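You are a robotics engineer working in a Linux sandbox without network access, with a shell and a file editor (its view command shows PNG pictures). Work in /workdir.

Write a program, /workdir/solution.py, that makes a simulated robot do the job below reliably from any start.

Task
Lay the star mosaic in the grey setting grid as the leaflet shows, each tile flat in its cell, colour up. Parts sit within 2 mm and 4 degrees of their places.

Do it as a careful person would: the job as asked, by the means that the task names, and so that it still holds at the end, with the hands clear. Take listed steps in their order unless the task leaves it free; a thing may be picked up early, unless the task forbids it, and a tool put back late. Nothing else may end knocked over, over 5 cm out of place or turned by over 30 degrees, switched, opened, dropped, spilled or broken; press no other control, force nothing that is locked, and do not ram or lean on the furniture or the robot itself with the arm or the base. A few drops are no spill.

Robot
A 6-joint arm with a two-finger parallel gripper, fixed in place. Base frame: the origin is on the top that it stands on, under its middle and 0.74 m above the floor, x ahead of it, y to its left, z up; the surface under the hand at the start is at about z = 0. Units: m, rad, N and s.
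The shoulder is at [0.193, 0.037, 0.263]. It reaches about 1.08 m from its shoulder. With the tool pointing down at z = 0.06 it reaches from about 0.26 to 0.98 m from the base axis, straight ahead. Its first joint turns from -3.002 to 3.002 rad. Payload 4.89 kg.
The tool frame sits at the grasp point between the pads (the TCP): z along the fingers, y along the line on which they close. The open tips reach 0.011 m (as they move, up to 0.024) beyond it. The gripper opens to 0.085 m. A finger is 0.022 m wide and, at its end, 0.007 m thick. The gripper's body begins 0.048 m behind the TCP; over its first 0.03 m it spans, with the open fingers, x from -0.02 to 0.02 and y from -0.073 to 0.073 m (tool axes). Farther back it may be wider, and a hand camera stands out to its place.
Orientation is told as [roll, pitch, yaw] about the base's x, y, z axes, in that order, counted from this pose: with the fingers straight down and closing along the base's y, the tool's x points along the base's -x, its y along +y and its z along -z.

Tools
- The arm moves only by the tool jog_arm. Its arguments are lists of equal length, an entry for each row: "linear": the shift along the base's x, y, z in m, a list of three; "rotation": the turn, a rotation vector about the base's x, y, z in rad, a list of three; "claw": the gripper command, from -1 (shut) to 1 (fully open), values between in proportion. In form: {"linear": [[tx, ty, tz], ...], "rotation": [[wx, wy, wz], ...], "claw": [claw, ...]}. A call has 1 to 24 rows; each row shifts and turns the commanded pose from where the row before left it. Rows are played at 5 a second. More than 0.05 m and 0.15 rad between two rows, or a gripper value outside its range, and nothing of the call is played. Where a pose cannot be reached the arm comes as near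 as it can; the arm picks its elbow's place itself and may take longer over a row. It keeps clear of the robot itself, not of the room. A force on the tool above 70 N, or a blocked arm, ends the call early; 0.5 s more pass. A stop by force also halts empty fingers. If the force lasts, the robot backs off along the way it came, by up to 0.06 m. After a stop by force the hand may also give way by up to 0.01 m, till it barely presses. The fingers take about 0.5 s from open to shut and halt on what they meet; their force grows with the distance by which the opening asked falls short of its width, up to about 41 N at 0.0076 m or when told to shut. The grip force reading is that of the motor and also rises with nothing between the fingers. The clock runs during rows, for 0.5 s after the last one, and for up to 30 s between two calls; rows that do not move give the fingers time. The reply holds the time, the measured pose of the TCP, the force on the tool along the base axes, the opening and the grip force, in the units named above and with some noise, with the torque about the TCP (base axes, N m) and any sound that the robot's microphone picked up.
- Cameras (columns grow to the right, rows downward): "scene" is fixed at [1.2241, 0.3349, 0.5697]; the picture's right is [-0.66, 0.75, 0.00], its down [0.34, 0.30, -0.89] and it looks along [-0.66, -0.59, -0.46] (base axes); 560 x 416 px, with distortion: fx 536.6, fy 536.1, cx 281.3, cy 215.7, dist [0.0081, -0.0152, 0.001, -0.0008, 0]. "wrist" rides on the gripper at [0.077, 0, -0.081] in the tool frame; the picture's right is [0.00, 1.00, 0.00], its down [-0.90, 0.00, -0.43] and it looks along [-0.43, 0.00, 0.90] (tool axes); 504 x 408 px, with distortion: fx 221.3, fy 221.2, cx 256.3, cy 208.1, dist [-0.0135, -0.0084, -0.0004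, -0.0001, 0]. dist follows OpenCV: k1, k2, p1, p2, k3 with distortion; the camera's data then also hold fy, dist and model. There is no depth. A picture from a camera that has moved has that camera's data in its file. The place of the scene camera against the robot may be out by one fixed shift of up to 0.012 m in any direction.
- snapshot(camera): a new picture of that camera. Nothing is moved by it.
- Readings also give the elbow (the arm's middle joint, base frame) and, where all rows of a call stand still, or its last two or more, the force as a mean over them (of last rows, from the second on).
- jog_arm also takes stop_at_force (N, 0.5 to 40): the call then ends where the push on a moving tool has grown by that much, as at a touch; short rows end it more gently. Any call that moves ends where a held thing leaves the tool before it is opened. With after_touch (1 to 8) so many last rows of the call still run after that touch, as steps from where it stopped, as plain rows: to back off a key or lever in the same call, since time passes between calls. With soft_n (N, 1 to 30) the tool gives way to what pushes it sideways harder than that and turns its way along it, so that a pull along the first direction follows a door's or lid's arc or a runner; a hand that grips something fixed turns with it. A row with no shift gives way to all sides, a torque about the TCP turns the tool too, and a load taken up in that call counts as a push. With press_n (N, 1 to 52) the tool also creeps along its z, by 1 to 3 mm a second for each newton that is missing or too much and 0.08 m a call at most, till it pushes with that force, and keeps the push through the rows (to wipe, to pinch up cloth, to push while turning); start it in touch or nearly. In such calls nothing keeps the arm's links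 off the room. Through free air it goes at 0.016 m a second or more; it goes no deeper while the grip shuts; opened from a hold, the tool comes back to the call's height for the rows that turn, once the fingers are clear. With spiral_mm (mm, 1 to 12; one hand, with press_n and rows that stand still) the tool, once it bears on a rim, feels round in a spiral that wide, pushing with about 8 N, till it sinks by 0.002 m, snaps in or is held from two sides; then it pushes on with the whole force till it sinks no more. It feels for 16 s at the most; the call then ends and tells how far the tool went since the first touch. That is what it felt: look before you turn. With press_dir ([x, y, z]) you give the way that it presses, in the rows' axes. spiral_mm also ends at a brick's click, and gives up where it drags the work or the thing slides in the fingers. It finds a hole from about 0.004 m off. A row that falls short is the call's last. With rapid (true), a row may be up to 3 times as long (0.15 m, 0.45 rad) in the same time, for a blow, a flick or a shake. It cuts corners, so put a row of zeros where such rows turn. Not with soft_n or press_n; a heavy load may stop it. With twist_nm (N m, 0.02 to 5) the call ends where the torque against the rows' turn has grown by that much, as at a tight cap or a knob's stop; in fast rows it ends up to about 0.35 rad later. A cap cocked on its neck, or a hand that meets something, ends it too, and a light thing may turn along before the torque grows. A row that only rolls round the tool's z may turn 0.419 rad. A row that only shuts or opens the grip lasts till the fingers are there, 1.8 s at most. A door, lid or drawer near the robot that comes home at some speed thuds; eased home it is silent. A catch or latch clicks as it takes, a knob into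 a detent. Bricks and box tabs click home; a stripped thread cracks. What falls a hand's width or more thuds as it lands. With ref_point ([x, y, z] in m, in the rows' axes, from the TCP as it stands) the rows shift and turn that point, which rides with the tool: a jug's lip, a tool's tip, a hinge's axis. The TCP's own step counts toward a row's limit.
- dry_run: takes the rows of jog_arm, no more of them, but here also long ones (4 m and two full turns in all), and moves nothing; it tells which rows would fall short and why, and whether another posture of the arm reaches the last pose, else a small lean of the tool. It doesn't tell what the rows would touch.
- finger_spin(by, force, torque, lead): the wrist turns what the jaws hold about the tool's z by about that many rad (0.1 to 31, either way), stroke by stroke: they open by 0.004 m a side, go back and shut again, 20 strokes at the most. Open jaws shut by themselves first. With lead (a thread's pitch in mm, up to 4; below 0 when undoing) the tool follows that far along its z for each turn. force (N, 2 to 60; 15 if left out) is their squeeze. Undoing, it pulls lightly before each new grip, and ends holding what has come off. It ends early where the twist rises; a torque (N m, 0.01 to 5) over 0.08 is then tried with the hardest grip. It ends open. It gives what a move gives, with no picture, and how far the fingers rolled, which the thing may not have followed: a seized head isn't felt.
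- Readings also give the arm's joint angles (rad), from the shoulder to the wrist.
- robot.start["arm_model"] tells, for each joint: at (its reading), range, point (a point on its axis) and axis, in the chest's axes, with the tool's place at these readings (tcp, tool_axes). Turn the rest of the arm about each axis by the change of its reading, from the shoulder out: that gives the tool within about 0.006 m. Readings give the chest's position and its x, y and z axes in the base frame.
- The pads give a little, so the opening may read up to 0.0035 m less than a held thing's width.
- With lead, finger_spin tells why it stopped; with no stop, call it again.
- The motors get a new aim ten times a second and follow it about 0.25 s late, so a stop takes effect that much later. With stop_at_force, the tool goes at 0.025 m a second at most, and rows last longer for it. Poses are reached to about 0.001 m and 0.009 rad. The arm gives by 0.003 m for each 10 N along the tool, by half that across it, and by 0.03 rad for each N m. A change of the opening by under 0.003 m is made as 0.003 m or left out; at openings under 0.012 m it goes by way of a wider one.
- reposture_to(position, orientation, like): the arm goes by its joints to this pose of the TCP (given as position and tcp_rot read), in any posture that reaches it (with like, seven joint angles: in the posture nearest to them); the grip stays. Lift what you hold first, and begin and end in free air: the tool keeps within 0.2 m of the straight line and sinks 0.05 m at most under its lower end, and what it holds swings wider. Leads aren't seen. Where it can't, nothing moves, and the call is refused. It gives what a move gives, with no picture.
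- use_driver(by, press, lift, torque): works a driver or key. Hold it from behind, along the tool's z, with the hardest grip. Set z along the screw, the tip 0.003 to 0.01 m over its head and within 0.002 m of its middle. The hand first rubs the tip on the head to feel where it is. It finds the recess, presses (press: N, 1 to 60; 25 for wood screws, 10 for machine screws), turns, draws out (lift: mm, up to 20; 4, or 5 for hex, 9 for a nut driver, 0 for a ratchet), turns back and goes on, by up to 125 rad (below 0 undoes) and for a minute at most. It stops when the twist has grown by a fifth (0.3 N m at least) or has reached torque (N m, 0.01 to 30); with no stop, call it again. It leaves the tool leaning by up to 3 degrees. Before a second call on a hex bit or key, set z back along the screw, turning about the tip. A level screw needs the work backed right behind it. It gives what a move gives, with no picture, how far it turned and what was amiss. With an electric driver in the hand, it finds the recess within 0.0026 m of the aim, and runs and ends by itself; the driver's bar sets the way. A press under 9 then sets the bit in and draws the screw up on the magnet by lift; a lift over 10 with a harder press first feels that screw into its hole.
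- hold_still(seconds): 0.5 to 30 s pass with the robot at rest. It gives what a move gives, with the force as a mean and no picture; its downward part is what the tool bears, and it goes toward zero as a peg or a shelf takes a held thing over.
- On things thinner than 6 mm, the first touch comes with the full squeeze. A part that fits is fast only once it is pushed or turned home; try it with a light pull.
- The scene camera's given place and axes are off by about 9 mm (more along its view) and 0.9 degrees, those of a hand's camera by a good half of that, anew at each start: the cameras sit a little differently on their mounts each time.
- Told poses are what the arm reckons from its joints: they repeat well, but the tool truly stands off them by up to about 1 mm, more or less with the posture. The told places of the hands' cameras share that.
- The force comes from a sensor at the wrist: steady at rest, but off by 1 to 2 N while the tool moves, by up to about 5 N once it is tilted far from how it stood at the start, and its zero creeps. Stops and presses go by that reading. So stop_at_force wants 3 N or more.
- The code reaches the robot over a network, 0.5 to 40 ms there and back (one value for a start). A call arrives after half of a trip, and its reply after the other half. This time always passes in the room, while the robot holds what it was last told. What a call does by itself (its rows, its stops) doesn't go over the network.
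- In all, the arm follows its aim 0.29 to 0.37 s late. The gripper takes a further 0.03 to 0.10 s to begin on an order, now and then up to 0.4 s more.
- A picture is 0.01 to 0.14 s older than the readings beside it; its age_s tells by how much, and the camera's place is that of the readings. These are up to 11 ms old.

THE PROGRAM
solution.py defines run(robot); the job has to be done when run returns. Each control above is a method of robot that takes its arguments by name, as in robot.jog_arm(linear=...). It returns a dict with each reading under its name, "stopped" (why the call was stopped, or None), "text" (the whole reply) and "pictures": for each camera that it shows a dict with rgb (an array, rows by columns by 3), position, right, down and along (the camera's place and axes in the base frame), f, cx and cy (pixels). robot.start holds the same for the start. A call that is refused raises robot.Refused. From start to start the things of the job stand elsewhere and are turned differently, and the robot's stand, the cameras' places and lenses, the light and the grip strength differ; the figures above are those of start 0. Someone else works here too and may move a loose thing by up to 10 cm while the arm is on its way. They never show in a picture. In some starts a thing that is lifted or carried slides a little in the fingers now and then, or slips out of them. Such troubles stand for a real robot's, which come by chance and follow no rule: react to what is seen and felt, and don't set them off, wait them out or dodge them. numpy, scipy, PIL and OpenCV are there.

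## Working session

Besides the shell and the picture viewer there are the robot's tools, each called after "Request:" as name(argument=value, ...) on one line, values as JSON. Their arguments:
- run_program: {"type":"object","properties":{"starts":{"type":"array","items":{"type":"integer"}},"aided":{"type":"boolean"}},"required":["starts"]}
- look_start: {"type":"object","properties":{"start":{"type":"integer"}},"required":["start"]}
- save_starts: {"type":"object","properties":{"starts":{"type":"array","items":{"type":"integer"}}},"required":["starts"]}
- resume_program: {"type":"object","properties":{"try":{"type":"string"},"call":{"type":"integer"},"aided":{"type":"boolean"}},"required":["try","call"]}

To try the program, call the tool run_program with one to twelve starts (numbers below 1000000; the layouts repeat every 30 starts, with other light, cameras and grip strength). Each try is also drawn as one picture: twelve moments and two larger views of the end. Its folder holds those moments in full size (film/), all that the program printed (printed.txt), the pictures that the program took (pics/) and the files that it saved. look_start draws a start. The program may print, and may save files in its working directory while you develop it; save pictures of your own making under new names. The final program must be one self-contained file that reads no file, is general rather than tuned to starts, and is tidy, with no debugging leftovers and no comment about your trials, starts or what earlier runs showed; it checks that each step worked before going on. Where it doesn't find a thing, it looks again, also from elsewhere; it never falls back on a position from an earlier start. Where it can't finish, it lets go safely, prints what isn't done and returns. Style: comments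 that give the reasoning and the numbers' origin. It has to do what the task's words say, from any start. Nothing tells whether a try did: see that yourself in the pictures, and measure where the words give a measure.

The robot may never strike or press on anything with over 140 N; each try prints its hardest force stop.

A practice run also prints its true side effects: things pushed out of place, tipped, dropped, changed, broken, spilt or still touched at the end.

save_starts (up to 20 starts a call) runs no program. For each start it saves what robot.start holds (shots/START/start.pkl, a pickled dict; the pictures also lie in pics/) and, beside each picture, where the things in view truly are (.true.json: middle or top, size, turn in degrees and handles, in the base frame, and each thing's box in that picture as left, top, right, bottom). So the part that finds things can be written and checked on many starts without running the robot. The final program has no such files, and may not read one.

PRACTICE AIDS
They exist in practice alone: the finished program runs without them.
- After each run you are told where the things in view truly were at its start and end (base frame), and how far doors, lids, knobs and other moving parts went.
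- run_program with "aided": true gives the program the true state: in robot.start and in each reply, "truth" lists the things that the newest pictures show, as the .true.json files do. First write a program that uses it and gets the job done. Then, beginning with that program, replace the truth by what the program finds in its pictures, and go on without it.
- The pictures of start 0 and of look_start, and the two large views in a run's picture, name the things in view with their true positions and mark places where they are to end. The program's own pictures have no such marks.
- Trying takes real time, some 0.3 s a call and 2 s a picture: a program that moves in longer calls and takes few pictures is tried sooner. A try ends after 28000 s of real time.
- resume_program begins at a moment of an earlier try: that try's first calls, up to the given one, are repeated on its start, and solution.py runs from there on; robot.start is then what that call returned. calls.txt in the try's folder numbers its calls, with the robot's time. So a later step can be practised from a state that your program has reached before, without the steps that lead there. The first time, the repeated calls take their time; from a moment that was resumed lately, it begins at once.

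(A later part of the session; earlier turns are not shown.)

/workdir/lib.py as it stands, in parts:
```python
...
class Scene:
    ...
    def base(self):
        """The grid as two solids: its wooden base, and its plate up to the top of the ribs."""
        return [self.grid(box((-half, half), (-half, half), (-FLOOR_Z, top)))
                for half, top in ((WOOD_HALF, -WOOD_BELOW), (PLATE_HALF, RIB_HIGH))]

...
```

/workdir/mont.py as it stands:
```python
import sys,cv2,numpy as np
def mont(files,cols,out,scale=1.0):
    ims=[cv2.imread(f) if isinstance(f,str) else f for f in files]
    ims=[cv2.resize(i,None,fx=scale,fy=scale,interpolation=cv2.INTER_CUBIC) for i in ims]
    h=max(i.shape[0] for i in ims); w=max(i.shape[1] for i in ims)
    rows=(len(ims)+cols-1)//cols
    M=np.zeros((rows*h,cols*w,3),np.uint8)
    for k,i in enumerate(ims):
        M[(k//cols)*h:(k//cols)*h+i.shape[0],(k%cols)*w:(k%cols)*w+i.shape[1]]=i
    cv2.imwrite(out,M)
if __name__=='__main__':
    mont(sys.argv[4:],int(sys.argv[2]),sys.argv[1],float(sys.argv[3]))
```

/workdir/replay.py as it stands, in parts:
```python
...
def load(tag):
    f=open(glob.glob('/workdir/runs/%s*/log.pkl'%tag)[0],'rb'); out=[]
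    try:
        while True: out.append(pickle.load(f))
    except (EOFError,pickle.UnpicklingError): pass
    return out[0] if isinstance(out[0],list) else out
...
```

Request:
run_program(starts=[14,3,241,242,244,245,246,247,248,249,251,252])

```text
start 14: the program ran to its end; ended at 1410 s after 876 calls; force stops 0; side effects: none; picture: runs/031_start14/film.png
truly, at the start (base frame, m): mosaic setting grid middle [0.508, -0.255, 0.014], turned 3.0 degrees; diamond tile middle [0.771, -0.424, 0.017], turned -1.0 degrees; diamond tile middle [0.76, -0.534, 0.016], turned 20.0 degrees; diamond tile middle [0.935, -0.367, 0.015], turned 82.0 degrees; diamond tile middle [0.7, -0.222, 0.015], turned -161.0 degrees; diamond tile middle [0.694, -0.48, 0.017], turned -178.0 degrees; diamond tile middle [0.801, -0.202, 0.008], turned 83.0 degrees; diamond tile middle [0.693, -0.395, 0.017], turned 51.0 degrees; diamond tile middle [0.942, -0.448, 0.013], turned 42.0 degrees; triangle tile middle [0.948, -0.294, 0.008], turned 167.0 degrees; triangle tile middle [0.703, -0.306, 0.017], turned 42.0 degrees; triangle tile middle [0.848, -0.345, 0.017], turned 8.0 degrees; triangle tile middle [0.94, -0.207, 0.008], turned 155.0 degrees; square tile middle [0.11, -0.275, 0.017], turned -178.0 degrees; square tile middle [0.188, -0.412, 0.017], turned 63.0 degrees; square tile middle [0.302, -0.284, 0.017], turned 117.0 degrees
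truly, at the end (base frame, m): mosaic setting grid middle [0.508, -0.255, 0.014], turned 3.0 degrees; diamond tile middle [0.49, -0.216, 0.032], turned 25.0 degrees; diamond tile middle [0.546, -0.237, 0.032], turned 115.0 degrees; diamond tile middle [0.526, -0.294, 0.032], turned 25.0 degrees; diamond tile middle [0.47, -0.272, 0.032], turned 115.0 degrees; diamond tile middle [0.522, -0.215, 0.032], turned 161.0 degrees; diamond tile middle [0.548, -0.269, 0.032], turned 70.0 degrees; diamond tile middle [0.468, -0.24, 0.032], turned 70.0 degrees; diamond tile middle [0.494, -0.295, 0.032], turned -21.0 degrees; triangle tile middle [0.446, -0.258, 0.032], turned -177.0 degrees; triangle tile middle [0.511, -0.318, 0.032], turned -87.0 degrees; triangle tile middle [0.571, -0.252, 0.032], turned 3.0 degrees; triangle tile middle [0.505, -0.192, 0.032], turned 93.0 degrees; square tile middle [0.566, -0.307, 0.032], turned -178.0 degrees; square tile middle [0.455, -0.313, 0.032], turned 92.0 degrees; square tile middle [0.56, -0.196, 0.032], turned -177.0 degrees
The mosaic is laid.

start 3: the program ran to its end; ended at 696 s after 430 calls; force stops 0; side effects: none; picture: runs/031_start3/film.png
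truly, at the start (base frame, m): mosaic setting grid middle [0.411, -0.444, 0.014], turned 96.0 degrees; diamond tile middle [0.275, -0.644, 0.017], turned 92.0 degrees; diamond tile middle [0.17, -0.708, 0.017], turned 87.0 degrees; diamond tile middle [0.275, -0.772, 0.017], turned 91.0 degrees; diamond tile middle [0.132, -0.845, 0.017], turned 43.0 degrees; diamond tile middle [0.187, -0.638, 0.017], turned -158.0 degrees; diamond tile middle [0.275, -0.708, 0.017], turned 87.0 degrees; diamond tile middle [0.17, -0.772, 0.017], turned 91.0 degrees; diamond tile middle [0.328, -0.891, 0.014], turned 156.0 degrees; triangle tile middle [0.376, -0.649, 0.017], turned 92.0 degrees; triangle tile middle [0.38, -0.777, 0.017], turned 62.0 degrees; triangle tile middle [0.396, -0.87, 0.017], turned 180.0 degrees; triangle tile middle [0.249, -0.885, 0.013], turned 94.0 degrees; square tile middle [0.345, -0.029, 0.017], turned -164.0 degrees; square tile middle [0.375, -0.127, 0.017], turned 87.0 degrees; square tile middle [0.375, -0.193, 0.017], turned 91.0 degrees
truly, at the end (base frame, m): mosaic setting grid middle [0.411, -0.444, 0.014], turned 96.0 degrees; diamond tile middle [0.373, -0.465, 0.032], turned 118.0 degrees; diamond tile middle [0.448, -0.424, 0.032], turned 118.0 degrees; diamond tile middle [0.391, -0.407, 0.032], turned 28.0 degrees; diamond tile middle [0.431, -0.482, 0.032], turned 28.0 degrees; diamond tile middle [0.452, -0.456, 0.032], turned -107.0 degrees; diamond tile middle [0.423, -0.403, 0.032], turned 163.0 degrees; diamond tile middle [0.371, -0.432, 0.032], turned 73.0 degrees; diamond tile middle [0.399, -0.484, 0.032], turned 163.0 degrees; triangle tile middle [0.405, -0.381, 0.032], turned 96.0 degrees; triangle tile middle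 [0.348, -0.451, 0.032], turned -174.0 degrees; triangle tile middle [0.417, -0.507, 0.032], turned -84.0 degrees; triangle tile middle [0.474, -0.437, 0.032], turned 6.0 degrees; square tile middle [0.345, -0.029, 0.017], turned -164.0 degrees; square tile middle [0.472, -0.494, 0.032], turned 95.0 degrees; square tile middle [0.461, -0.383, 0.032], turned 95.0 degrees
Stopped, as no further red square is to be found. Not done: 1 x red square, 4 x green bar

start 241: the program ran to its end; ended at 895 s after 572 calls; force stops 0; side effects: none; picture: runs/031_start241/film.png
truly, at the start (base frame, m): mosaic setting grid middle [0.511, -0.14, 0.014], turned -92.0 degrees; diamond tile middle [0.698, -0.341, 0.017], turned -1.0 degrees; diamond tile middle [0.758, -0.38, 0.017], turned 177.0 degrees; diamond tile middle [0.822, -0.275, 0.017], turned -179.0 degrees; diamond tile middle [0.928, -0.361, 0.016], turned 115.0 degrees; diamond tile middle [0.915, -0.205, 0.017], turned -100.0 degrees; diamond tile middle [0.703, -0.25, 0.017], turned 114.0 degrees; diamond tile middle [0.822, -0.38, 0.017], turned -179.0 degrees; diamond tile middle [0.939, -0.283, 0.015], turned 91.0 degrees; triangle tile middle [0.727, -0.187, 0.017], turned 99.0 degrees; triangle tile middle [0.825, -0.143, 0.017], turned 84.0 degrees; triangle tile middle [0.931, -0.115, 0.008], turned 138.0 degrees; triangle tile middle [0.712, -0.104, 0.01], turned -16.0 degrees; square tile middle [0.243, -0.395, 0.017], turned 132.0 degrees; square tile middle [0.177, -0.175, 0.017], turned 177.0 degrees; square tile middle [0.245, -0.127, 0.016], turned 76.0 degrees
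truly, at the end (base frame, m): mosaic setting grid middle [0.511, -0.14, 0.014], turned -92.0 degrees; diamond tile middle [0.527, -0.179, 0.032], turned 21.0 degrees; diamond tile middle [0.472, -0.155, 0.032], turned 111.0 degrees; diamond tile middle [0.497, -0.101, 0.032], turned -159.0 degrees; diamond tile middle [0.551, -0.125, 0.032], turned 111.0 degrees; diamond tile middle [0.55, -0.157, 0.032], turned -114.0 degrees; diamond tile middle [0.529, -0.1, 0.032], turned 155.0 degrees; diamond tile middle [0.494, -0.179, 0.032], turned 156.0 degrees; diamond tile middle [0.472, -0.122, 0.032], turned 66.0 degrees; triangle tile middle [0.51, -0.203, 0.032], turned -92.0 degrees; triangle tile middle [0.449, -0.137, 0.032], turned 178.0 degrees; triangle tile middle [0.512, -0.077, 0.032], turned 88.0 degrees; triangle tile middle [0.574, -0.142, 0.032], turned -2.0 degrees; square tile middle [0.458, -0.083, 0.032], turned 179.0 degrees; square tile middle [0.565, -0.197, 0.032], turned 178.0 degrees; square tile middle [0.568, -0.085, 0.032], turned -2.0 degrees
The mosaic is laid.

start 242: the program ran to its end; ended at 1030 s after 623 calls; force stops 0; side effects: none; picture: runs/031_start242/film.png
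truly, at the start (base frame, m): mosaic setting grid middle [0.373, 0.089, 0.014], turned -48.0 degrees; diamond tile middle [0.269, 0.261, 0.017], turned -43.0 degrees; diamond tile middle [0.298, 0.381, 0.017], turned -48.0 degrees; diamond tile middle [0.179, 0.352, 0.017], turned -44.0 degrees; diamond tile middle [0.247, 0.517, 0.015], turned -64.0 degrees; diamond tile middle [0.109, 0.419, 0.017], turned -15.0 degrees; diamond tile middle [0.224, 0.306, 0.017], turned -48.0 degrees; diamond tile middle [0.253, 0.426, 0.017], turned -44.0 degrees; diamond tile middle [0.169, 0.477, 0.017], turned -160.0 degrees; triangle tile middle [0.151, 0.137, 0.008], turned 39.0 degrees; triangle tile middle [0.114, 0.283, 0.017], turned 152.0 degrees; triangle tile middle [0.068, 0.214, 0.008], turned 53.0 degrees; triangle tile middle [0.034, 0.354, 0.017], turned -154.0 degrees; square tile middle [0.612, -0.222, 0.017], turned -43.0 degrees; square tile middle [0.565, -0.175, 0.017], turned -48.0 degrees; square tile middle [0.517, -0.128, 0.017], turned -44.0 degrees
truly, at the end (base frame, m): mosaic setting grid middle [0.322, 0.05, 0.014], turned -38.0 degrees; diamond tile middle [0.333, 0.092, 0.032], turned -15.0 degrees; diamond tile middle [0.281, 0.061, 0.032], turned -105.0 degrees; diamond tile middle [0.363, 0.039, 0.032], turned -105.0 degrees; diamond tile middle [0.311, 0.01, 0.032], turned 164.0 degrees; diamond tile middle [0.285, 0.029, 0.032], turned -60.0 degrees; diamond tile middle [0.302, 0.087, 0.032], turned 30.0 degrees; diamond tile middle [0.343, 0.014, 0.032], turned -151.0 degrees; diamond tile middle [0.359, 0.071, 0.032], turned 120.0 degrees; triangle tile middle [0.372, 0.012, 0.032], turned -38.0 degrees; triangle tile middle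 [0.36, 0.1, 0.032], turned 52.0 degrees; triangle tile middle [0.273, 0.089, 0.032], turned 142.0 degrees; triangle tile middle [0.284, 0.001, 0.032], turned -128.0 degrees; square tile middle [0.4, 0.06, 0.032], turned -38.0 degrees; square tile middle [0.244, 0.041, 0.032], turned -39.0 degrees; square tile middle [0.332, -0.027, 0.032], turned -38.0 degrees
The mosaic is laid.

start 244: the program ran to its end; ended at 1054 s after 690 calls; force stops 0; side effects: none; picture: runs/031_start244/film.png
truly, at the start (base frame, m): mosaic setting grid middle [0.455, -0.256, 0.014], turned 97.0 degrees; diamond tile middle [0.647, -0.325, 0.017], turned -178.0 degrees; diamond tile middle [0.71, -0.43, 0.017], turned 177.0 degrees; diamond tile middle [0.77, -0.173, 0.014], turned -66.0 degrees; diamond tile middle [0.838, -0.43, 0.017], turned 179.0 degrees; diamond tile middle [0.646, -0.43, 0.017], turned -178.0 degrees; diamond tile middle [0.711, -0.325, 0.017], turned 177.0 degrees; diamond tile middle [0.774, -0.43, 0.017], turned -179.0 degrees; diamond tile middle [0.839, -0.325, 0.017], turned 179.0 degrees; triangle tile middle [0.651, -0.223, 0.017], turned -178.0 degrees; triangle tile middle [0.636, -0.148, 0.008], turned -83.0 degrees; triangle tile middle [0.887, -0.482, 0.013], turned 0.0 degrees; triangle tile middle [0.742, -0.231, 0.017], turned 88.0 degrees; square tile middle [0.13, -0.245, 0.017], turned 171.0 degrees; square tile middle [0.004, -0.302, 0.013], turned 160.0 degrees; square tile middle [0.005, -0.373, 0.013], turned 102.0 degrees
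truly, at the end (base frame, m): mosaic setting grid middle [0.455, -0.256, 0.014], turned 97.0 degrees; diamond tile middle [0.434, -0.219, 0.032], turned -150.0 degrees; diamond tile middle [0.476, -0.293, 0.032], turned 30.0 degrees; diamond tile middle [0.491, -0.235, 0.032], turned -60.0 degrees; diamond tile middle [0.418, -0.277, 0.032], turned 120.0 degrees; diamond tile middle [0.413, -0.245, 0.032], turned 74.0 degrees; diamond tile middle [0.466, -0.216, 0.032], turned 164.0 degrees; diamond tile middle [0.443, -0.297, 0.032], turned 165.0 degrees; diamond tile middle [0.496, -0.267, 0.032], turned 74.0 degrees; triangle tile middle [0.393, -0.264, 0.032], turned -173.0 degrees; triangle tile middle [0.462, -0.318, 0.032], turned -83.0 degrees; triangle tile middle [0.517, -0.248, 0.032], turned 7.0 degrees; triangle tile middle [0.447, -0.193, 0.032], turned 97.0 degrees; square tile middle [0.502, -0.194, 0.032], turned -172.0 degrees; square tile middle [0.517, -0.304, 0.032], turned -173.0 degrees; square tile middle [0.392, -0.208, 0.032], turned 97.0 degrees
The mosaic is laid.

start 245: the program ran to its end; ended at 912 s after 591 calls; force stops 0; side effects: none; picture: runs/031_start245/film.png
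truly, at the start (base frame, m): mosaic setting grid middle [0.453, -0.301, 0.014], turned -95.0 degrees; diamond tile middle [0.68, -0.385, 0.017], turned -64.0 degrees; diamond tile middle [0.805, -0.281, 0.017], turned -125.0 degrees; diamond tile middle [0.772, -0.375, 0.017], turned -179.0 degrees; diamond tile middle [0.827, -0.515, 0.017], turned -5.0 degrees; diamond tile middle [0.701, -0.483, 0.017], turned -137.0 degrees; diamond tile middle [0.895, -0.468, 0.012], turned -32.0 degrees; diamond tile middle [0.772, -0.48, 0.017], turned -179.0 degrees; diamond tile middle [0.836, -0.375, 0.017], turned 179.0 degrees; triangle tile middle [0.643, -0.254, 0.017], turned 52.0 degrees; triangle tile middle [0.816, -0.201, 0.008], turned -96.0 degrees; triangle tile middle [0.741, -0.201, 0.01], turned -19.0 degrees; triangle tile middle [0.877, -0.295, 0.017], turned -162.0 degrees; square tile middle [0.029, -0.281, 0.017], turned -149.0 degrees; square tile middle [0.127, -0.275, 0.017], turned 177.0 degrees; square tile middle [0.19, -0.214, 0.014], turned -17.0 degrees
truly, at the end (base frame, m): mosaic setting grid middle [0.453, -0.301, 0.014], turned -95.0 degrees; diamond tile middle [0.494, -0.288, 0.032], turned -72.0 degrees; diamond tile middle [0.466, -0.342, 0.032], turned -162.0 degrees; diamond tile middle [0.44, -0.261, 0.032], turned -162.0 degrees; diamond tile middle [0.412, -0.314, 0.032], turned -72.0 degrees; diamond tile middle [0.491, -0.321, 0.032], turned -117.0 degrees; diamond tile middle [0.416, -0.282, 0.032], turned -118.0 degrees; diamond tile middle [0.433, -0.339, 0.032], turned 153.0 degrees; diamond tile middle [0.473, -0.263, 0.032], turned 153.0 degrees; triangle tile middle [0.458, -0.239, 0.032], turned 85.0 degrees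; triangle tile middle [0.448, -0.364, 0.032], turned -95.0 degrees; triangle tile middle [0.516, -0.307, 0.032], turned -5.0 degrees; triangle tile middle [0.391, -0.296, 0.032], turned 175.0 degrees; square tile middle [0.393, -0.352, 0.032], turned -95.0 degrees; square tile middle [0.504, -0.361, 0.032], turned 175.0 degrees; square tile middle [0.403, -0.241, 0.032], turned -95.0 degrees
The mosaic is laid.

start 246: the program ran to its end; ended at 898 s after 593 calls; force stops 0; side effects: none; picture: runs/031_start246/film.png
truly, at the start (base frame, m): mosaic setting grid middle [0.493, -0.369, 0.014], turned 175.0 degrees; diamond tile middle [0.704, -0.375, 0.017], turned -175.0 degrees; diamond tile middle [0.758, -0.48, 0.017], turned 177.0 degrees; diamond tile middle [0.83, -0.388, 0.017], turned -9.0 degrees; diamond tile middle [0.906, -0.534, 0.016], turned 166.0 degrees; diamond tile middle [0.746, -0.203, 0.008], turned 92.0 degrees; diamond tile middle [0.758, -0.375, 0.017], turned 177.0 degrees; diamond tile middle [0.688, -0.462, 0.017], turned -82.0 degrees; diamond tile middle [0.914, -0.424, 0.017], turned -43.0 degrees; triangle tile middle [0.695, -0.286, 0.017], turned 24.0 degrees; triangle tile middle [0.763, -0.274, 0.017], turned 177.0 degrees; triangle tile middle [0.826, -0.22, 0.012], turned -140.0 degrees; triangle tile middle [0.899, -0.234, 0.017], turned 153.0 degrees; square tile middle [0.313, -0.368, 0.017], turned 38.0 degrees; square tile middle [0.187, -0.301, 0.017], turned -173.0 degrees; square tile middle [0.065, -0.336, 0.014], turned -11.0 degrees
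truly, at the end (base frame, m): mosaic setting grid middle [0.493, -0.369, 0.014], turned 175.0 degrees; diamond tile middle [0.506, -0.409, 0.032], turned -163.0 degrees; diamond tile middle [0.452, -0.381, 0.032], turned 107.0 degrees; diamond tile middle [0.48, -0.328, 0.032], turned 17.0 degrees; diamond tile middle [0.533, -0.356, 0.032], turned -73.0 degrees; diamond tile middle [0.531, -0.389, 0.032], turned 62.0 degrees; diamond tile middle [0.473, -0.406, 0.032], turned 152.0 degrees; diamond tile middle [0.455, -0.349, 0.032], turned -118.0 degrees; diamond tile middle [0.512, -0.331, 0.032], turned -28.0 degrees; triangle tile middle [0.555, -0.374, 0.032], turned -5.0 degrees; triangle tile middle [0.43, -0.363, 0.032], turned 174.0 degrees; triangle tile middle [0.487, -0.432, 0.032], turned -95.0 degrees; triangle tile middle [0.497, -0.306, 0.032], turned 85.0 degrees; square tile middle [0.543, -0.429, 0.032], turned 85.0 degrees; square tile middle [0.553, -0.318, 0.032], turned -95.0 degrees; square tile middle [0.443, -0.308, 0.032], turned -5.0 degrees
The mosaic is laid.

start 247: the program ran to its end; ended at 837 s after 559 calls; force stops 0; side effects: none; picture: runs/031_start247/film.png
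truly, at the start (base frame, m): mosaic setting grid middle [0.486, -0.344, 0.014], turned 180.0 degrees; diamond tile middle [0.69, -0.389, 0.017], turned 90.0 degrees; diamond tile middle [0.758, -0.48, 0.017], turned 177.0 degrees; diamond tile middle [0.862, -0.282, 0.017], turned 70.0 degrees; diamond tile middle [0.886, -0.48, 0.017], turned 179.0 degrees; diamond tile middle [0.694, -0.48, 0.017], turned -178.0 degrees; diamond tile middle [0.72, -0.338, 0.017], turned -88.0 degrees; diamond tile middle [0.822, -0.48, 0.017], turned -179.0 degrees; diamond tile middle [0.741, -0.189, 0.008], turned -121.0 degrees; triangle tile middle [0.865, -0.198, 0.008], turned -60.0 degrees; triangle tile middle [0.81, -0.386, 0.017], turned 166.0 degrees; triangle tile middle [0.912, -0.356, 0.017], turned -12.0 degrees; triangle tile middle [0.945, -0.261, 0.011], turned -145.0 degrees; square tile middle [0.055, -0.308, 0.013], turned 41.0 degrees; square tile middle [0.122, -0.317, 0.017], turned -3.0 degrees; square tile middle [0.241, -0.254, 0.017], turned -7.0 degrees
truly, at the end (base frame, m): mosaic setting grid middle [0.486, -0.344, 0.014], turned 180.0 degrees; diamond tile middle [0.526, -0.328, 0.032], turned 112.0 degrees; diamond tile middle [0.47, -0.305, 0.032], turned -158.0 degrees; diamond tile middle [0.502, -0.383, 0.032], turned 22.0 degrees; diamond tile middle [0.447, -0.36, 0.032], turned 112.0 degrees; diamond tile middle [0.469, -0.383, 0.032], turned 157.0 degrees; diamond tile middle [0.446, -0.327, 0.032], turned -113.0 degrees; diamond tile middle [0.503, -0.305, 0.032], turned 157.0 degrees; diamond tile middle [0.525, -0.361, 0.032], turned -113.0 degrees; triangle tile middle [0.485, -0.406, 0.032], turned -90.0 degrees; triangle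 tile middle [0.423, -0.344, 0.032], turned 179.0 degrees; triangle tile middle [0.549, -0.344, 0.032], turned -1.0 degrees; triangle tile middle [0.487, -0.281, 0.032], turned 90.0 degrees; square tile middle [0.54, -0.4, 0.032], turned 90.0 degrees; square tile middle [0.542, -0.289, 0.032], turned 89.0 degrees; square tile middle [0.431, -0.288, 0.032], turned -1.0 degrees
The mosaic is laid.

start 248: the program ran to its end; ended at 916 s after 597 calls; force stops 0; side effects: none; picture: runs/031_start248/film.png
truly, at the start (base frame, m): mosaic setting grid middle [0.454, -0.39, 0.014], turned 180.0 degrees; diamond tile middle [0.644, -0.375, 0.017], turned -178.0 degrees; diamond tile middle [0.708, -0.48, 0.017], turned 177.0 degrees; diamond tile middle [0.772, -0.375, 0.017], turned -179.0 degrees; diamond tile middle [0.893, -0.535, 0.013], turned 47.0 degrees; diamond tile middle [0.644, -0.48, 0.017], turned -178.0 degrees; diamond tile middle [0.708, -0.375, 0.017], turned 177.0 degrees; diamond tile middle [0.772, -0.48, 0.017], turned -179.0 degrees; diamond tile middle [0.849, -0.363, 0.017], turned -54.0 degrees; triangle tile middle [0.652, -0.258, 0.017], turned 174.0 degrees; triangle tile middle [0.716, -0.209, 0.008], turned 33.0 degrees; triangle tile middle [0.784, -0.265, 0.017], turned 170.0 degrees; triangle tile middle [0.894, -0.238, 0.011], turned 106.0 degrees; square tile middle [0.013, -0.376, 0.014], turned -43.0 degrees; square tile middle [0.011, -0.456, 0.014], turned -135.0 degrees; square tile middle [0.193, -0.275, 0.017], turned -179.0 degrees
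truly, at the end (base frame, m): mosaic setting grid middle [0.454, -0.39, 0.014], turned 180.0 degrees; diamond tile middle [0.471, -0.43, 0.032], turned -158.0 degrees; diamond tile middle [0.439, -0.351, 0.032], turned -158.0 degrees; diamond tile middle [0.415, -0.407, 0.032], turned 112.0 degrees; diamond tile middle [0.494, -0.375, 0.032], turned -68.0 degrees; diamond tile middle [0.493, -0.407, 0.032], turned -112.0 degrees; diamond tile middle [0.471, -0.351, 0.032], turned 158.0 degrees; diamond tile middle [0.438, -0.429, 0.032], turned 157.0 degrees; diamond tile middle [0.415, -0.374, 0.032], turned -113.0 degrees; triangle tile middle [0.454, -0.453, 0.032], turned -90.0 degrees; triangle tile middle [0.517, -0.391, 0.032], turned 0.0 degrees; triangle tile middle [0.392, -0.39, 0.032], turned 180.0 degrees; triangle tile middle [0.454, -0.328, 0.032], turned 90.0 degrees; square tile middle [0.51, -0.335, 0.032], turned 0.0 degrees; square tile middle [0.509, -0.446, 0.032], turned -90.0 degrees; square tile middle [0.399, -0.446, 0.032], turned 180.0 degrees
The mosaic is laid.

start 249: the program ran to its end; ended at 1033 s after 627 calls; force stops 0; side effects: none; picture: runs/031_start249/film.png
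truly, at the start (base frame, m): mosaic setting grid middle [0.358, 0.081, 0.014], turned -46.0 degrees; diamond tile middle [0.269, 0.261, 0.017], turned -43.0 degrees; diamond tile middle [0.32, 0.401, 0.017], turned 133.0 degrees; diamond tile middle [0.179, 0.352, 0.017], turned -44.0 degrees; diamond tile middle [0.213, 0.516, 0.017], turned 72.0 degrees; diamond tile middle [0.344, 0.335, 0.017], turned -43.0 degrees; diamond tile middle [0.224, 0.306, 0.017], turned -48.0 degrees; diamond tile middle [0.253, 0.426, 0.017], turned -44.0 degrees; diamond tile middle [0.135, 0.418, 0.017], turned -93.0 degrees; triangle tile middle [0.117, 0.192, 0.014], turned -52.0 degrees; triangle tile middle [0.093, 0.254, 0.017], turned 105.0 degrees; triangle tile middle [0.031, 0.368, 0.012], turned 121.0 degrees; square tile middle [0.62, -0.118, 0.017], turned 98.0 degrees; square tile middle [0.6, -0.195, 0.017], turned 123.0 degrees; square tile middle [0.425, -0.135, 0.013], turned -179.0 degrees; square tile middle [0.511, -0.099, 0.017], turned 147.0 degrees
truly, at the end (base frame, m): mosaic setting grid middle [0.358, 0.081, 0.014], turned -46.0 degrees; diamond tile middle [0.32, 0.099, 0.032], turned 66.0 degrees; diamond tile middle [0.341, 0.042, 0.032], turned 156.0 degrees; diamond tile middle [0.397, 0.064, 0.032], turned -114.0 degrees; diamond tile middle [0.376, 0.121, 0.032], turned -24.0 degrees; diamond tile middle [0.319, 0.066, 0.032], turned -69.0 degrees; diamond tile middle [0.374, 0.041, 0.032], turned -158.0 degrees; diamond tile middle [0.398, 0.096, 0.032], turned -69.0 degrees; diamond tile middle [0.343, 0.121, 0.032], turned -159.0 degrees; triangle tile middle [0.314, 0.126, 0.032], turned 134.0 degrees; triangle tile middle [0.313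, 0.037, 0.032], turned -136.0 degrees; triangle tile middle [0.401, 0.035, 0.032], turned -46.0 degrees; triangle tile middle [0.404, 0.124, 0.032], turned 44.0 degrees; square tile middle [0.28, 0.083, 0.032], turned 134.0 degrees; square tile middle [0.36, 0.16, 0.032], turned 133.0 degrees; square tile middle [0.437, 0.08, 0.032], turned -136.0 degrees
The mosaic is laid.

start 251: the program ran to its end; ended at 864 s after 605 calls; force stops 0; side effects: none; picture: runs/031_start251/film.png
truly, at the start (base frame, m): mosaic setting grid middle [0.511, -0.332, 0.014], turned -177.0 degrees; diamond tile middle [0.936, -0.465, 0.013], turned 153.0 degrees; diamond tile middle [0.758, -0.48, 0.017], turned 177.0 degrees; diamond tile middle [0.822, -0.375, 0.017], turned -179.0 degrees; diamond tile middle [0.914, -0.293, 0.017], turned 39.0 degrees; diamond tile middle [0.694, -0.48, 0.017], turned -178.0 degrees; diamond tile middle [0.912, -0.371, 0.017], turned 78.0 degrees; diamond tile middle [0.822, -0.48, 0.017], turned -179.0 degrees; diamond tile middle [0.931, -0.214, 0.008], turned 94.0 degrees; triangle tile middle [0.712, -0.268, 0.017], turned -95.0 degrees; triangle tile middle [0.738, -0.2, 0.008], turned -117.0 degrees; triangle tile middle [0.747, -0.334, 0.017], turned 7.0 degrees; triangle tile middle [0.804, -0.222, 0.015], turned 19.0 degrees; square tile middle [0.066, -0.429, 0.015], turned -105.0 degrees; square tile middle [0.246, -0.208, 0.013], turned 31.0 degrees; square tile middle [0.104, -0.352, 0.017], turned 152.0 degrees
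truly, at the end (base frame, m): mosaic setting grid middle [0.511, -0.332, 0.014], turned -177.0 degrees; diamond tile middle [0.549, -0.314, 0.032], turned -65.0 degrees; diamond tile middle [0.472, -0.35, 0.032], turned 116.0 degrees; diamond tile middle [0.529, -0.371, 0.032], turned -155.0 degrees; diamond tile middle [0.492, -0.294, 0.032], turned 25.0 degrees; diamond tile middle [0.525, -0.293, 0.032], turned 159.0 degrees; diamond tile middle [0.551, -0.347, 0.032], turned 70.0 degrees; diamond tile middle [0.496, -0.372, 0.032], turned 161.0 degrees; diamond tile middle [0.471, -0.318, 0.032], turned 71.0 degrees; triangle tile middle [0.513, -0.395, 0.032], turned -87.0 degrees; triangle tile middle [0.448, -0.336, 0.032], turned -178.0 degrees; triangle tile middle [0.573, -0.329, 0.032], turned 2.0 degrees; triangle tile middle [0.507, -0.269, 0.032], turned 93.0 degrees; square tile middle [0.563, -0.274, 0.032], turned -87.0 degrees; square tile middle [0.569, -0.386, 0.032], turned 3.0 degrees; square tile middle [0.458, -0.39, 0.032], turned -177.0 degrees
The mosaic is laid.

start 252: the program ran to its end; ended at 998 s after 635 calls; force stops 0; side effects: none; picture: runs/031_start252/film.png
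truly, at the start (base frame, m): mosaic setting grid middle [0.385, 0.084, 0.014], turned -48.0 degrees; diamond tile middle [0.167, 0.242, 0.017], turned 139.0 degrees; diamond tile middle [0.298, 0.381, 0.017], turned -48.0 degrees; diamond tile middle [0.179, 0.374, 0.017], turned 131.0 degrees; diamond tile middle [0.218, 0.496, 0.017], turned 138.0 degrees; diamond tile middle [0.36, 0.346, 0.017], turned 41.0 degrees; diamond tile middle [0.224, 0.306, 0.017], turned -48.0 degrees; diamond tile middle [0.253, 0.426, 0.017], turned -44.0 degrees; diamond tile middle [0.105, 0.447, 0.014], turned 12.0 degrees; triangle tile middle [0.294, 0.278, 0.017], turned 126.0 degrees; triangle tile middle [0.005, 0.279, 0.008], turned 99.0 degrees; triangle tile middle [0.104, 0.283, 0.017], turned -44.0 degrees; triangle tile middle [0.049, 0.388, 0.008], turned 151.0 degrees; square tile middle [0.577, -0.164, 0.017], turned 85.0 degrees; square tile middle [0.694, -0.2, 0.015], turned 138.0 degrees; square tile middle [0.517, -0.128, 0.017], turned -44.0 degrees
truly, at the end (base frame, m): mosaic setting grid middle [0.385, 0.084, 0.014], turned -48.0 degrees; diamond tile middle [0.367, 0.046, 0.032], turned 155.0 degrees; diamond tile middle [0.346, 0.102, 0.032], turned -115.0 degrees; diamond tile middle [0.424, 0.066, 0.032], turned 65.0 degrees; diamond tile middle [0.404, 0.122, 0.032], turned 155.0 degrees; diamond tile middle [0.345, 0.069, 0.032], turned -70.0 degrees; diamond tile middle [0.426, 0.098, 0.032], turned -70.0 degrees; diamond tile middle [0.371, 0.123, 0.032], turned -161.0 degrees; diamond tile middle [0.4, 0.044, 0.032], turned 20.0 degrees; triangle tile middle [0.342, 0.13, 0.032], turned 132.0 degrees; triangle tile middle [0.427, 0.036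, 0.032], turned -48.0 degrees; triangle tile middle [0.339, 0.042, 0.032], turned -138.0 degrees; triangle tile middle [0.432, 0.126, 0.032], turned 42.0 degrees; square tile middle [0.389, 0.162, 0.032], turned 132.0 degrees; square tile middle [0.307, 0.087, 0.032], turned 132.0 degrees; square tile middle [0.382, 0.005, 0.032], turned -48.0 degrees
The mosaic is laid.
```

```bash
cd /workdir; head -3 runs/031_start3/dbg.txt; tail -42 runs/031_start3/dbg.txt; grep -c 'TROUBLE' runs/031_start*/dbg.txt; grep -h 'BUG' -A8 runs/031_start*/dbg.txt | head -40; cat t_snaps.py t_pics.py t_calls.py
```

```text
calibrated 7 0.96
gauge 0.05 level 24.3
board 0.49 [ 0.27  -0.161]
white triangle at [ 0.251 -0.889  0.021] t=496 f0 0.64
   score 0.62
   body 0.92 n1 tilt 24 low -2 | settled 0.90 n1 0.83
   follow 0.69 2 tilt 22
   try 1.00 0.84 2 tilt 28 low -0.8
   body 0.89 n2 tilt 23 low -0 | settled 0.84 n2 0.88
  grip  1 cost 2.32 0.0536 21.6 [-0.6  0.4  0.2] tilt 3
  park [ 0.387 -0.724  0.016] True 10.8 tilt 30 face 0 
white triangle at [ 0.387 -0.724  0.027] t=527 f0 1.00
   try 1.00 0.96 1 tilt 0 low 12.1
  felt -3.2 top 24.9 fit 0.92
  grip up 1 cost 0.00 0.0281 42.1 [ 0.3  0.2 -0.7] tilt 0
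  held 0.74 [-1.06  0.14  0.01] 0.4 loose 0.81 [-0.8  0.4  0.8] [-0.   1.1  0. ]
  cell 0 [-0.74 -0.17  0.38]
  stop True [ 0.39 -0.54  9.25] 0.7
  SEAT -0.2 
red square at [ 0.371 -0.195  0.016] t=565 f0 0.84
   try 1.00 0.96 1 tilt 0 low 8.5
  felt 0.6 top 25.1 fit 0.94
  grip up 1 cost 0.00 0.0428 43.1 [-0.1 -0.1 -0.3] tilt 0
  held 0.95 [-0.21 -0.   -0.  ] 0.7 loose 0.95 [ 0.  -0.  -0.1] [0.  0.1 0. ]
  cell 0 [ 0.31 -0.27  0.12]
  stop True [ 0.27 -0.31  9.06] -2.5
  SEAT -0.4 
red square at [ 0.371 -0.128  0.015] t=592 f0 0.83
   try 1.00 0.95 1 tilt 0 low 8.0
  felt 0.9 top 24.9 fit 0.93
  grip up 1 cost 0.00 0.0432 43.4 [ 0.5  0.2 -0.4] tilt 0
  held 0.88 [ 0.11 -0.   -0.02] -1.4 loose 0.89 [-0.1 -0.   0.1] [-0.   0.3  0. ]
  cell 3 [0.   0.39 0.06]
  stop True [ 0.01 -0.46  9.47] 5.0
  SEAT -0.2 
red square at [ 0.447 -0.199  0.014] t=620 f0 0.82
   try 1.00 0.94 1 tilt 0 low 0.1
  felt -0.1 top 16.0 fit 0.94
  grip up 1 cost 0.00 0.0428 43.2 [ 0.4  0.2 -2.9] tilt 0
  held 0.94 [-0.02  0.05 -0.02] 0.7 loose 0.95 [-0.4 -0.   0.5] [ 0.  -0.2  0. ]
  cell 1 [-0.08 -0.22 -1.2 ]
  stop True [ 0.2  -0.03  8.  ] -2.6
  SEAT -0.4 
red square at [ 0.34  -0.027  0.016] t=649 f0 0.80
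  GONE
runs/031_start14/dbg.txt:15
runs/031_start241/dbg.txt:0
runs/031_start242/dbg.txt:1
runs/031_start244/dbg.txt:4
runs/031_start245/dbg.txt:0
runs/031_start246/dbg.txt:0
runs/031_start247/dbg.txt:1
runs/031_start248/dbg.txt:2
runs/031_start249/dbg.txt:3
runs/031_start251/dbg.txt:0
runs/031_start252/dbg.txt:5
runs/031_start3/dbg.txt:0
"""t_snaps.py tag t0 n: numbers of the next n snapshots"""
import sys,replay
def snaps(tag,t0,n):
    t=0;out=[]
    for i,(name,kw,r) in enumerate(replay.load(tag)):
        if name!='mark' and 't' in r: t=r['t']
        if name=='snapshot' and t>=t0 and len(out)<n: out.append(i)
    return out
if __name__=='__main__':
    a=sys.argv[1:]
    print(' '.join('%s:%d'%(a[k],i) for k in range(0,len(a),3) for i in snaps(a[k],float(a[k+1]),int(a[k+2]))))
"""t_pics.py out cols scale tag:call ... """
import sys,replay,cv2
from mont import mont
ims=[];logs={}
for a in sys.argv[4:]:
    tag,i=a.split(':')
    if tag not in logs: logs[tag]=replay.load(tag)
    r=replay.unstrip(logs[tag][int(i)][2]); im=list(r['pictures'].values())[0]['rgb'][...,::-1].copy()
    cv2.putText(im,a,(5,15),0,.5,(0,255,255),1); ims.append(im)
mont(ims,int(sys.argv[2]),sys.argv[1],float(sys.argv[3]))
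"""t_calls.py tag t0 t1: the calls in that time"""
import sys,replay,numpy as np
log=replay.load(sys.argv[1]); t0,t1=float(sys.argv[2]),float(sys.argv[3]); t=0
for i,(n,kw,r) in enumerate(log):
    if n=='mark': continue
    if 't' in r: t=r['t']
    if t0<=t<=t1:
        if n=='jog_arm':
            L=np.array(kw['linear']); print(i,'%.1f'%t,'jog',len(L),np.round(L.sum(0)*1000,1),{k:v for k,v in kw.items() if k not in('linear','rotation','claw')},'->',np.round(r['position'],4),np.round(r['tcp_rot'],2),'F',r['wrist_force'],'w',r['gripper_width'],str(r['stopped'])[:100])
        elif n=='dry_run': print(i,'dry',r['text'][:150].replace('\n',' '))
        else: print(i,n)
```

View /workdir/runs/031_start3/film.png

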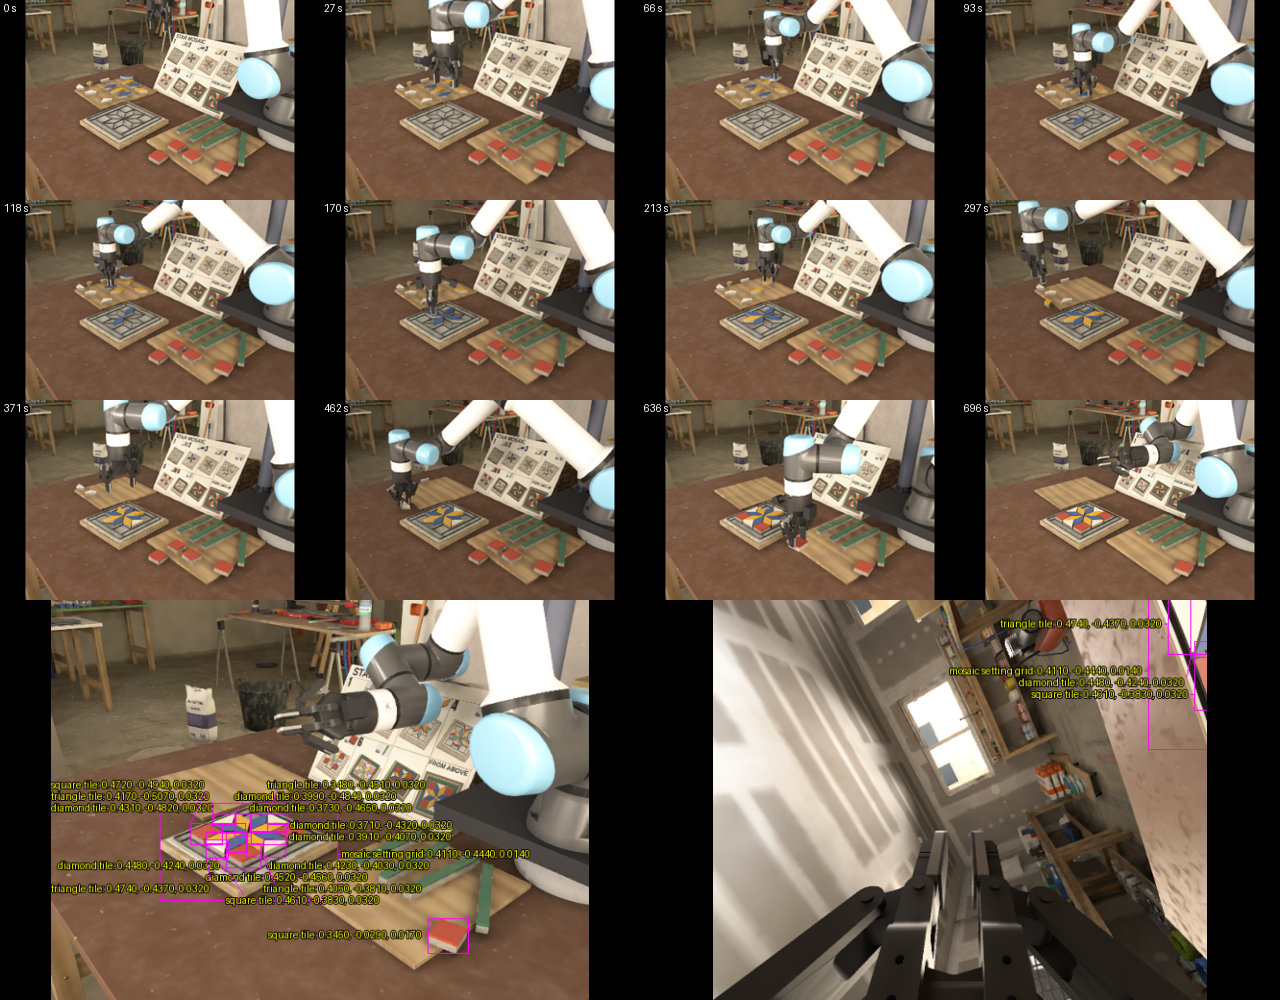

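```bash
cd /workdir; python t_calls.py 031_start3 645 700 | cut -c1-250; python - <<'E'
import replay
log=replay.load('031_start3')
for i,(n,kw,r) in enumerate(log):
    if n=='reposture_to': print(i,kw,{k:v for k,v in r.items() if k in('text','refused','stopped')}); print('before',[x[2].get('joint angles') for x in log[:i] if x[0]=='jog_arm'][-1])
E
grep -n '#DEV' solution.py | wc -l; grep -n 'calibrated\|"board\|"   try' parts/*.py | cut -c1-80
```

```text
421 645.5 jog 2 [0. 0. 0.] {} -> [ 0.35   -0.3949  0.0733] [-0.   -0.01  1.67] F [0.4, -0.2, -0.7] w 0.0079 None
422 647.5 jog 8 [ -0.1   0.2 -12.9] {'stop_at_force': 4} -> [ 0.3498 -0.3944  0.0642] [-0.01 -0.    1.67] F [0.1, -0.2, 0.6] w 0.0079 stopped in row 7: the force on the tool changed by as much as was asked; the commanded pose now lies
423 649.2 jog 5 [-0.1 -0.1 22.2] {} -> [ 0.3488 -0.3951  0.0862] [-0.01 -0.    1.67] F [0.2, -0.1, -0.6] w 0.0079 None
424 dry every row is in reach
425 654.7 jog 24 [-108.    25.1   71.8] {} -> [ 0.2415 -0.3697  0.1582] [ 0.01 -0.   -1.13] F [0.2, 0.1, -0.5] w 0.0079 None
426 658.4 jog 15 [-50.8  34.2  41.9] {} -> [ 0.1905 -0.3351  0.2004] [ 0.   -0.   -2.77] F [0.3, -0.3, -0.1] w 0.0079 None
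427 reposture_to
428 692.9 jog 2 [0. 0. 0.] {} -> [ 0.3637 -0.3653  0.2602] [-1.59 -0.47  1.38] F [-2.3, 0.1, 3.4] w 0.0139 None
429 694.3 jog 4 [0. 0. 0.] {} -> [ 0.3637 -0.3653  0.2602] [-1.59 -0.47  1.38] F [-2.2, 0.0, 3.7] w 0.0139 None
430 695.8 jog 4 [0. 0. 0.] {} -> [ 0.3637 -0.3653  0.2602] [-1.59 -0.47  1.38] F [-2.3, 0.3, 3.6] w 0.0139 None
427 {'position': [0.19044879161160247, -0.3355340709482015, 0.2], 'orientation': [0.0, 0.0, 0.3707963267948966], 'like': [-1.5813859787800786, 0.2778382785195027, 0.0, 1.9188778909779063, -0.9448764840923849, -1.5707963267948966, 1.189410348014818]} {'stopped': 'the arm was blocked (forearm on something outside); the commanded pose is now the measured one', 'text': 't: 661.6\nposition: [0.3636, -0.3654, 0.2602]\ntcp_rot: [-1.593, -0.471, 1.375]\nwrist_force: [-2.4, 0.2, 3.0]\nwrist_torque: [-0.06, 0.32, 0.05]\ngripper_width: 0.0079\ngrip_force: 0.1\njoint angles: [-1.791, 0.415, 0.0, 2.185, 0.11, 0.024, 1.122]\nelbow: [0.029, -0.169, 0.652]\nthe forearm leant on something, up to 73 N\nchest position: [0.0, 0.0001, 0.2629]\nchest axes: [[1.0, -0.0001, -0.0001], [0.0001, 1.0, -0.0004], [0.0001, 0.0004, 1.0]]\nhardest press of base, trunk or arm so far: 70 N\nstops so far: 1\nstopped: the arm was blocked (forearm on something outside); the commanded pose is now the measured one'}
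before [-1.581, -0.185, 0.0, 2.41, 2.231, 1.571, 1.185]
35
parts/10_geometry.py:7:can be taken so. All measuring is done with the wrist cam
parts/45_tiles.py:283:    dbg("   try %.2f %.2f" % (score, fit), count, "tilt %.
parts/70_scene.py:165:        dbg("calibrated", len(views), "%.2f" % share)  #DE
parts/70_scene.py:340:                dbg("board %.2f" % score, np.round(pose.p[
parts/70_scene.py:344:        """With the calibrated camera the leaflet is found
```

```bash
cd /workdir; cat > t_press.py <<'E'
"""t_press.py glob: arm contacts and repostures in the logs"""
import sys,glob,pickle,re,os,numpy as np
for d in sorted(sum((glob.glob('runs/'+g) for g in sys.argv[1:]),[])):
    if not os.path.exists(d+'/log.pkl'): continue
    f=open(d+'/log.pkl','rb'); i=0; reps=[]; hits=[]; last=None; hard=None
    while True:
        try: n,kw,r=pickle.load(f)
        except Exception: break
        if n!='mark':
            t=r.get('text','')
            if n=='reposture_to': reps.append('%.1f/%.2f%s'%(last[0],np.hypot(kw['position'][0]-.06,kw['position'][1]),'R' if 'refused' in r else 'S' if r['stopped'] else ''))
            if 'leant' in t or 'blocked' in t or 'touched' in t: hits.append((i,n,[l[:90] for l in t.split('\n') if 'leant' in l or 'blocked' in l or 'touched' in l]))
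            m=re.search('hardest press of base.*',t)
            if m: hard=m.group(0)[-6:]
            if 'joint angles' in r: last=r['joint angles']
        i+=1
    if hits or hard: print(d[5:],'HARD',hard,hits[:3])
    if reps and len(sys.argv)==2: print('   ',d[5:],' '.join(reps))
E
ls runs | sed 's/_.*//' | uniq -c | tr '\n' ' '; timeout 550 python t_press.py '01[7-9]*' '02*' '03*' | cut -c1-330
```

```text
      1 003       1 004       1 005       1 006       1 007       1 008       1 009       1 010       1 011       1 012       4 013       1 014       2 015       1 016       4 017      12 018      10 019      12 020      12 021       4 022      12 023      12 024       1 025       1 026       1 027       1 028      12 029      10 030      12 031 024_start197 HARD None [(545, 'jog_arm', ["stopped in row 12: the arm was blocked (arm near the robot's body); the commanded pose is "])]
031_start3 HARD : 70 N [(427, 'reposture_to', ['the forearm leant on something, up to 73 N', 'stopped: the arm was blocked (forearm on something outside); the commanded pose is now the']), (428, 'jog_arm', ['the forearm leant on something, up to 33 N'])]
```

```bash
cd /workdir; grep -l 'reposture' exp*.py; ls runs/031_start3; head -20 runs/031_start3/calls.txt | cut -c1-200; cat runs/031_start3/printed.txt
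```

```text
calls.txt
dbg.txt
film
film.png
log.pkl
pics
printed.txt
solution.py
1 1.3 s jog_arm
2 1.3 s dry_run
3 2.6 s jog_arm
4 2.6 s snapshot
5 3.9 s dry_run
6 6.9 s jog_arm
7 6.9 s snapshot
8 8.5 s dry_run
9 11.7 s jog_arm
10 11.8 s snapshot
11 11.8 s dry_run
12 14.2 s jog_arm
13 14.2 s snapshot
14 14.3 s dry_run
15 17.1 s jog_arm
16 17.1 s snapshot
17 17.2 s dry_run
18 20.4 s jog_arm
19 20.4 s snapshot
20 20.5 s dry_run
Stopped, as no further red square is to be found. Not done: 1 x red square, 4 x green bar
```

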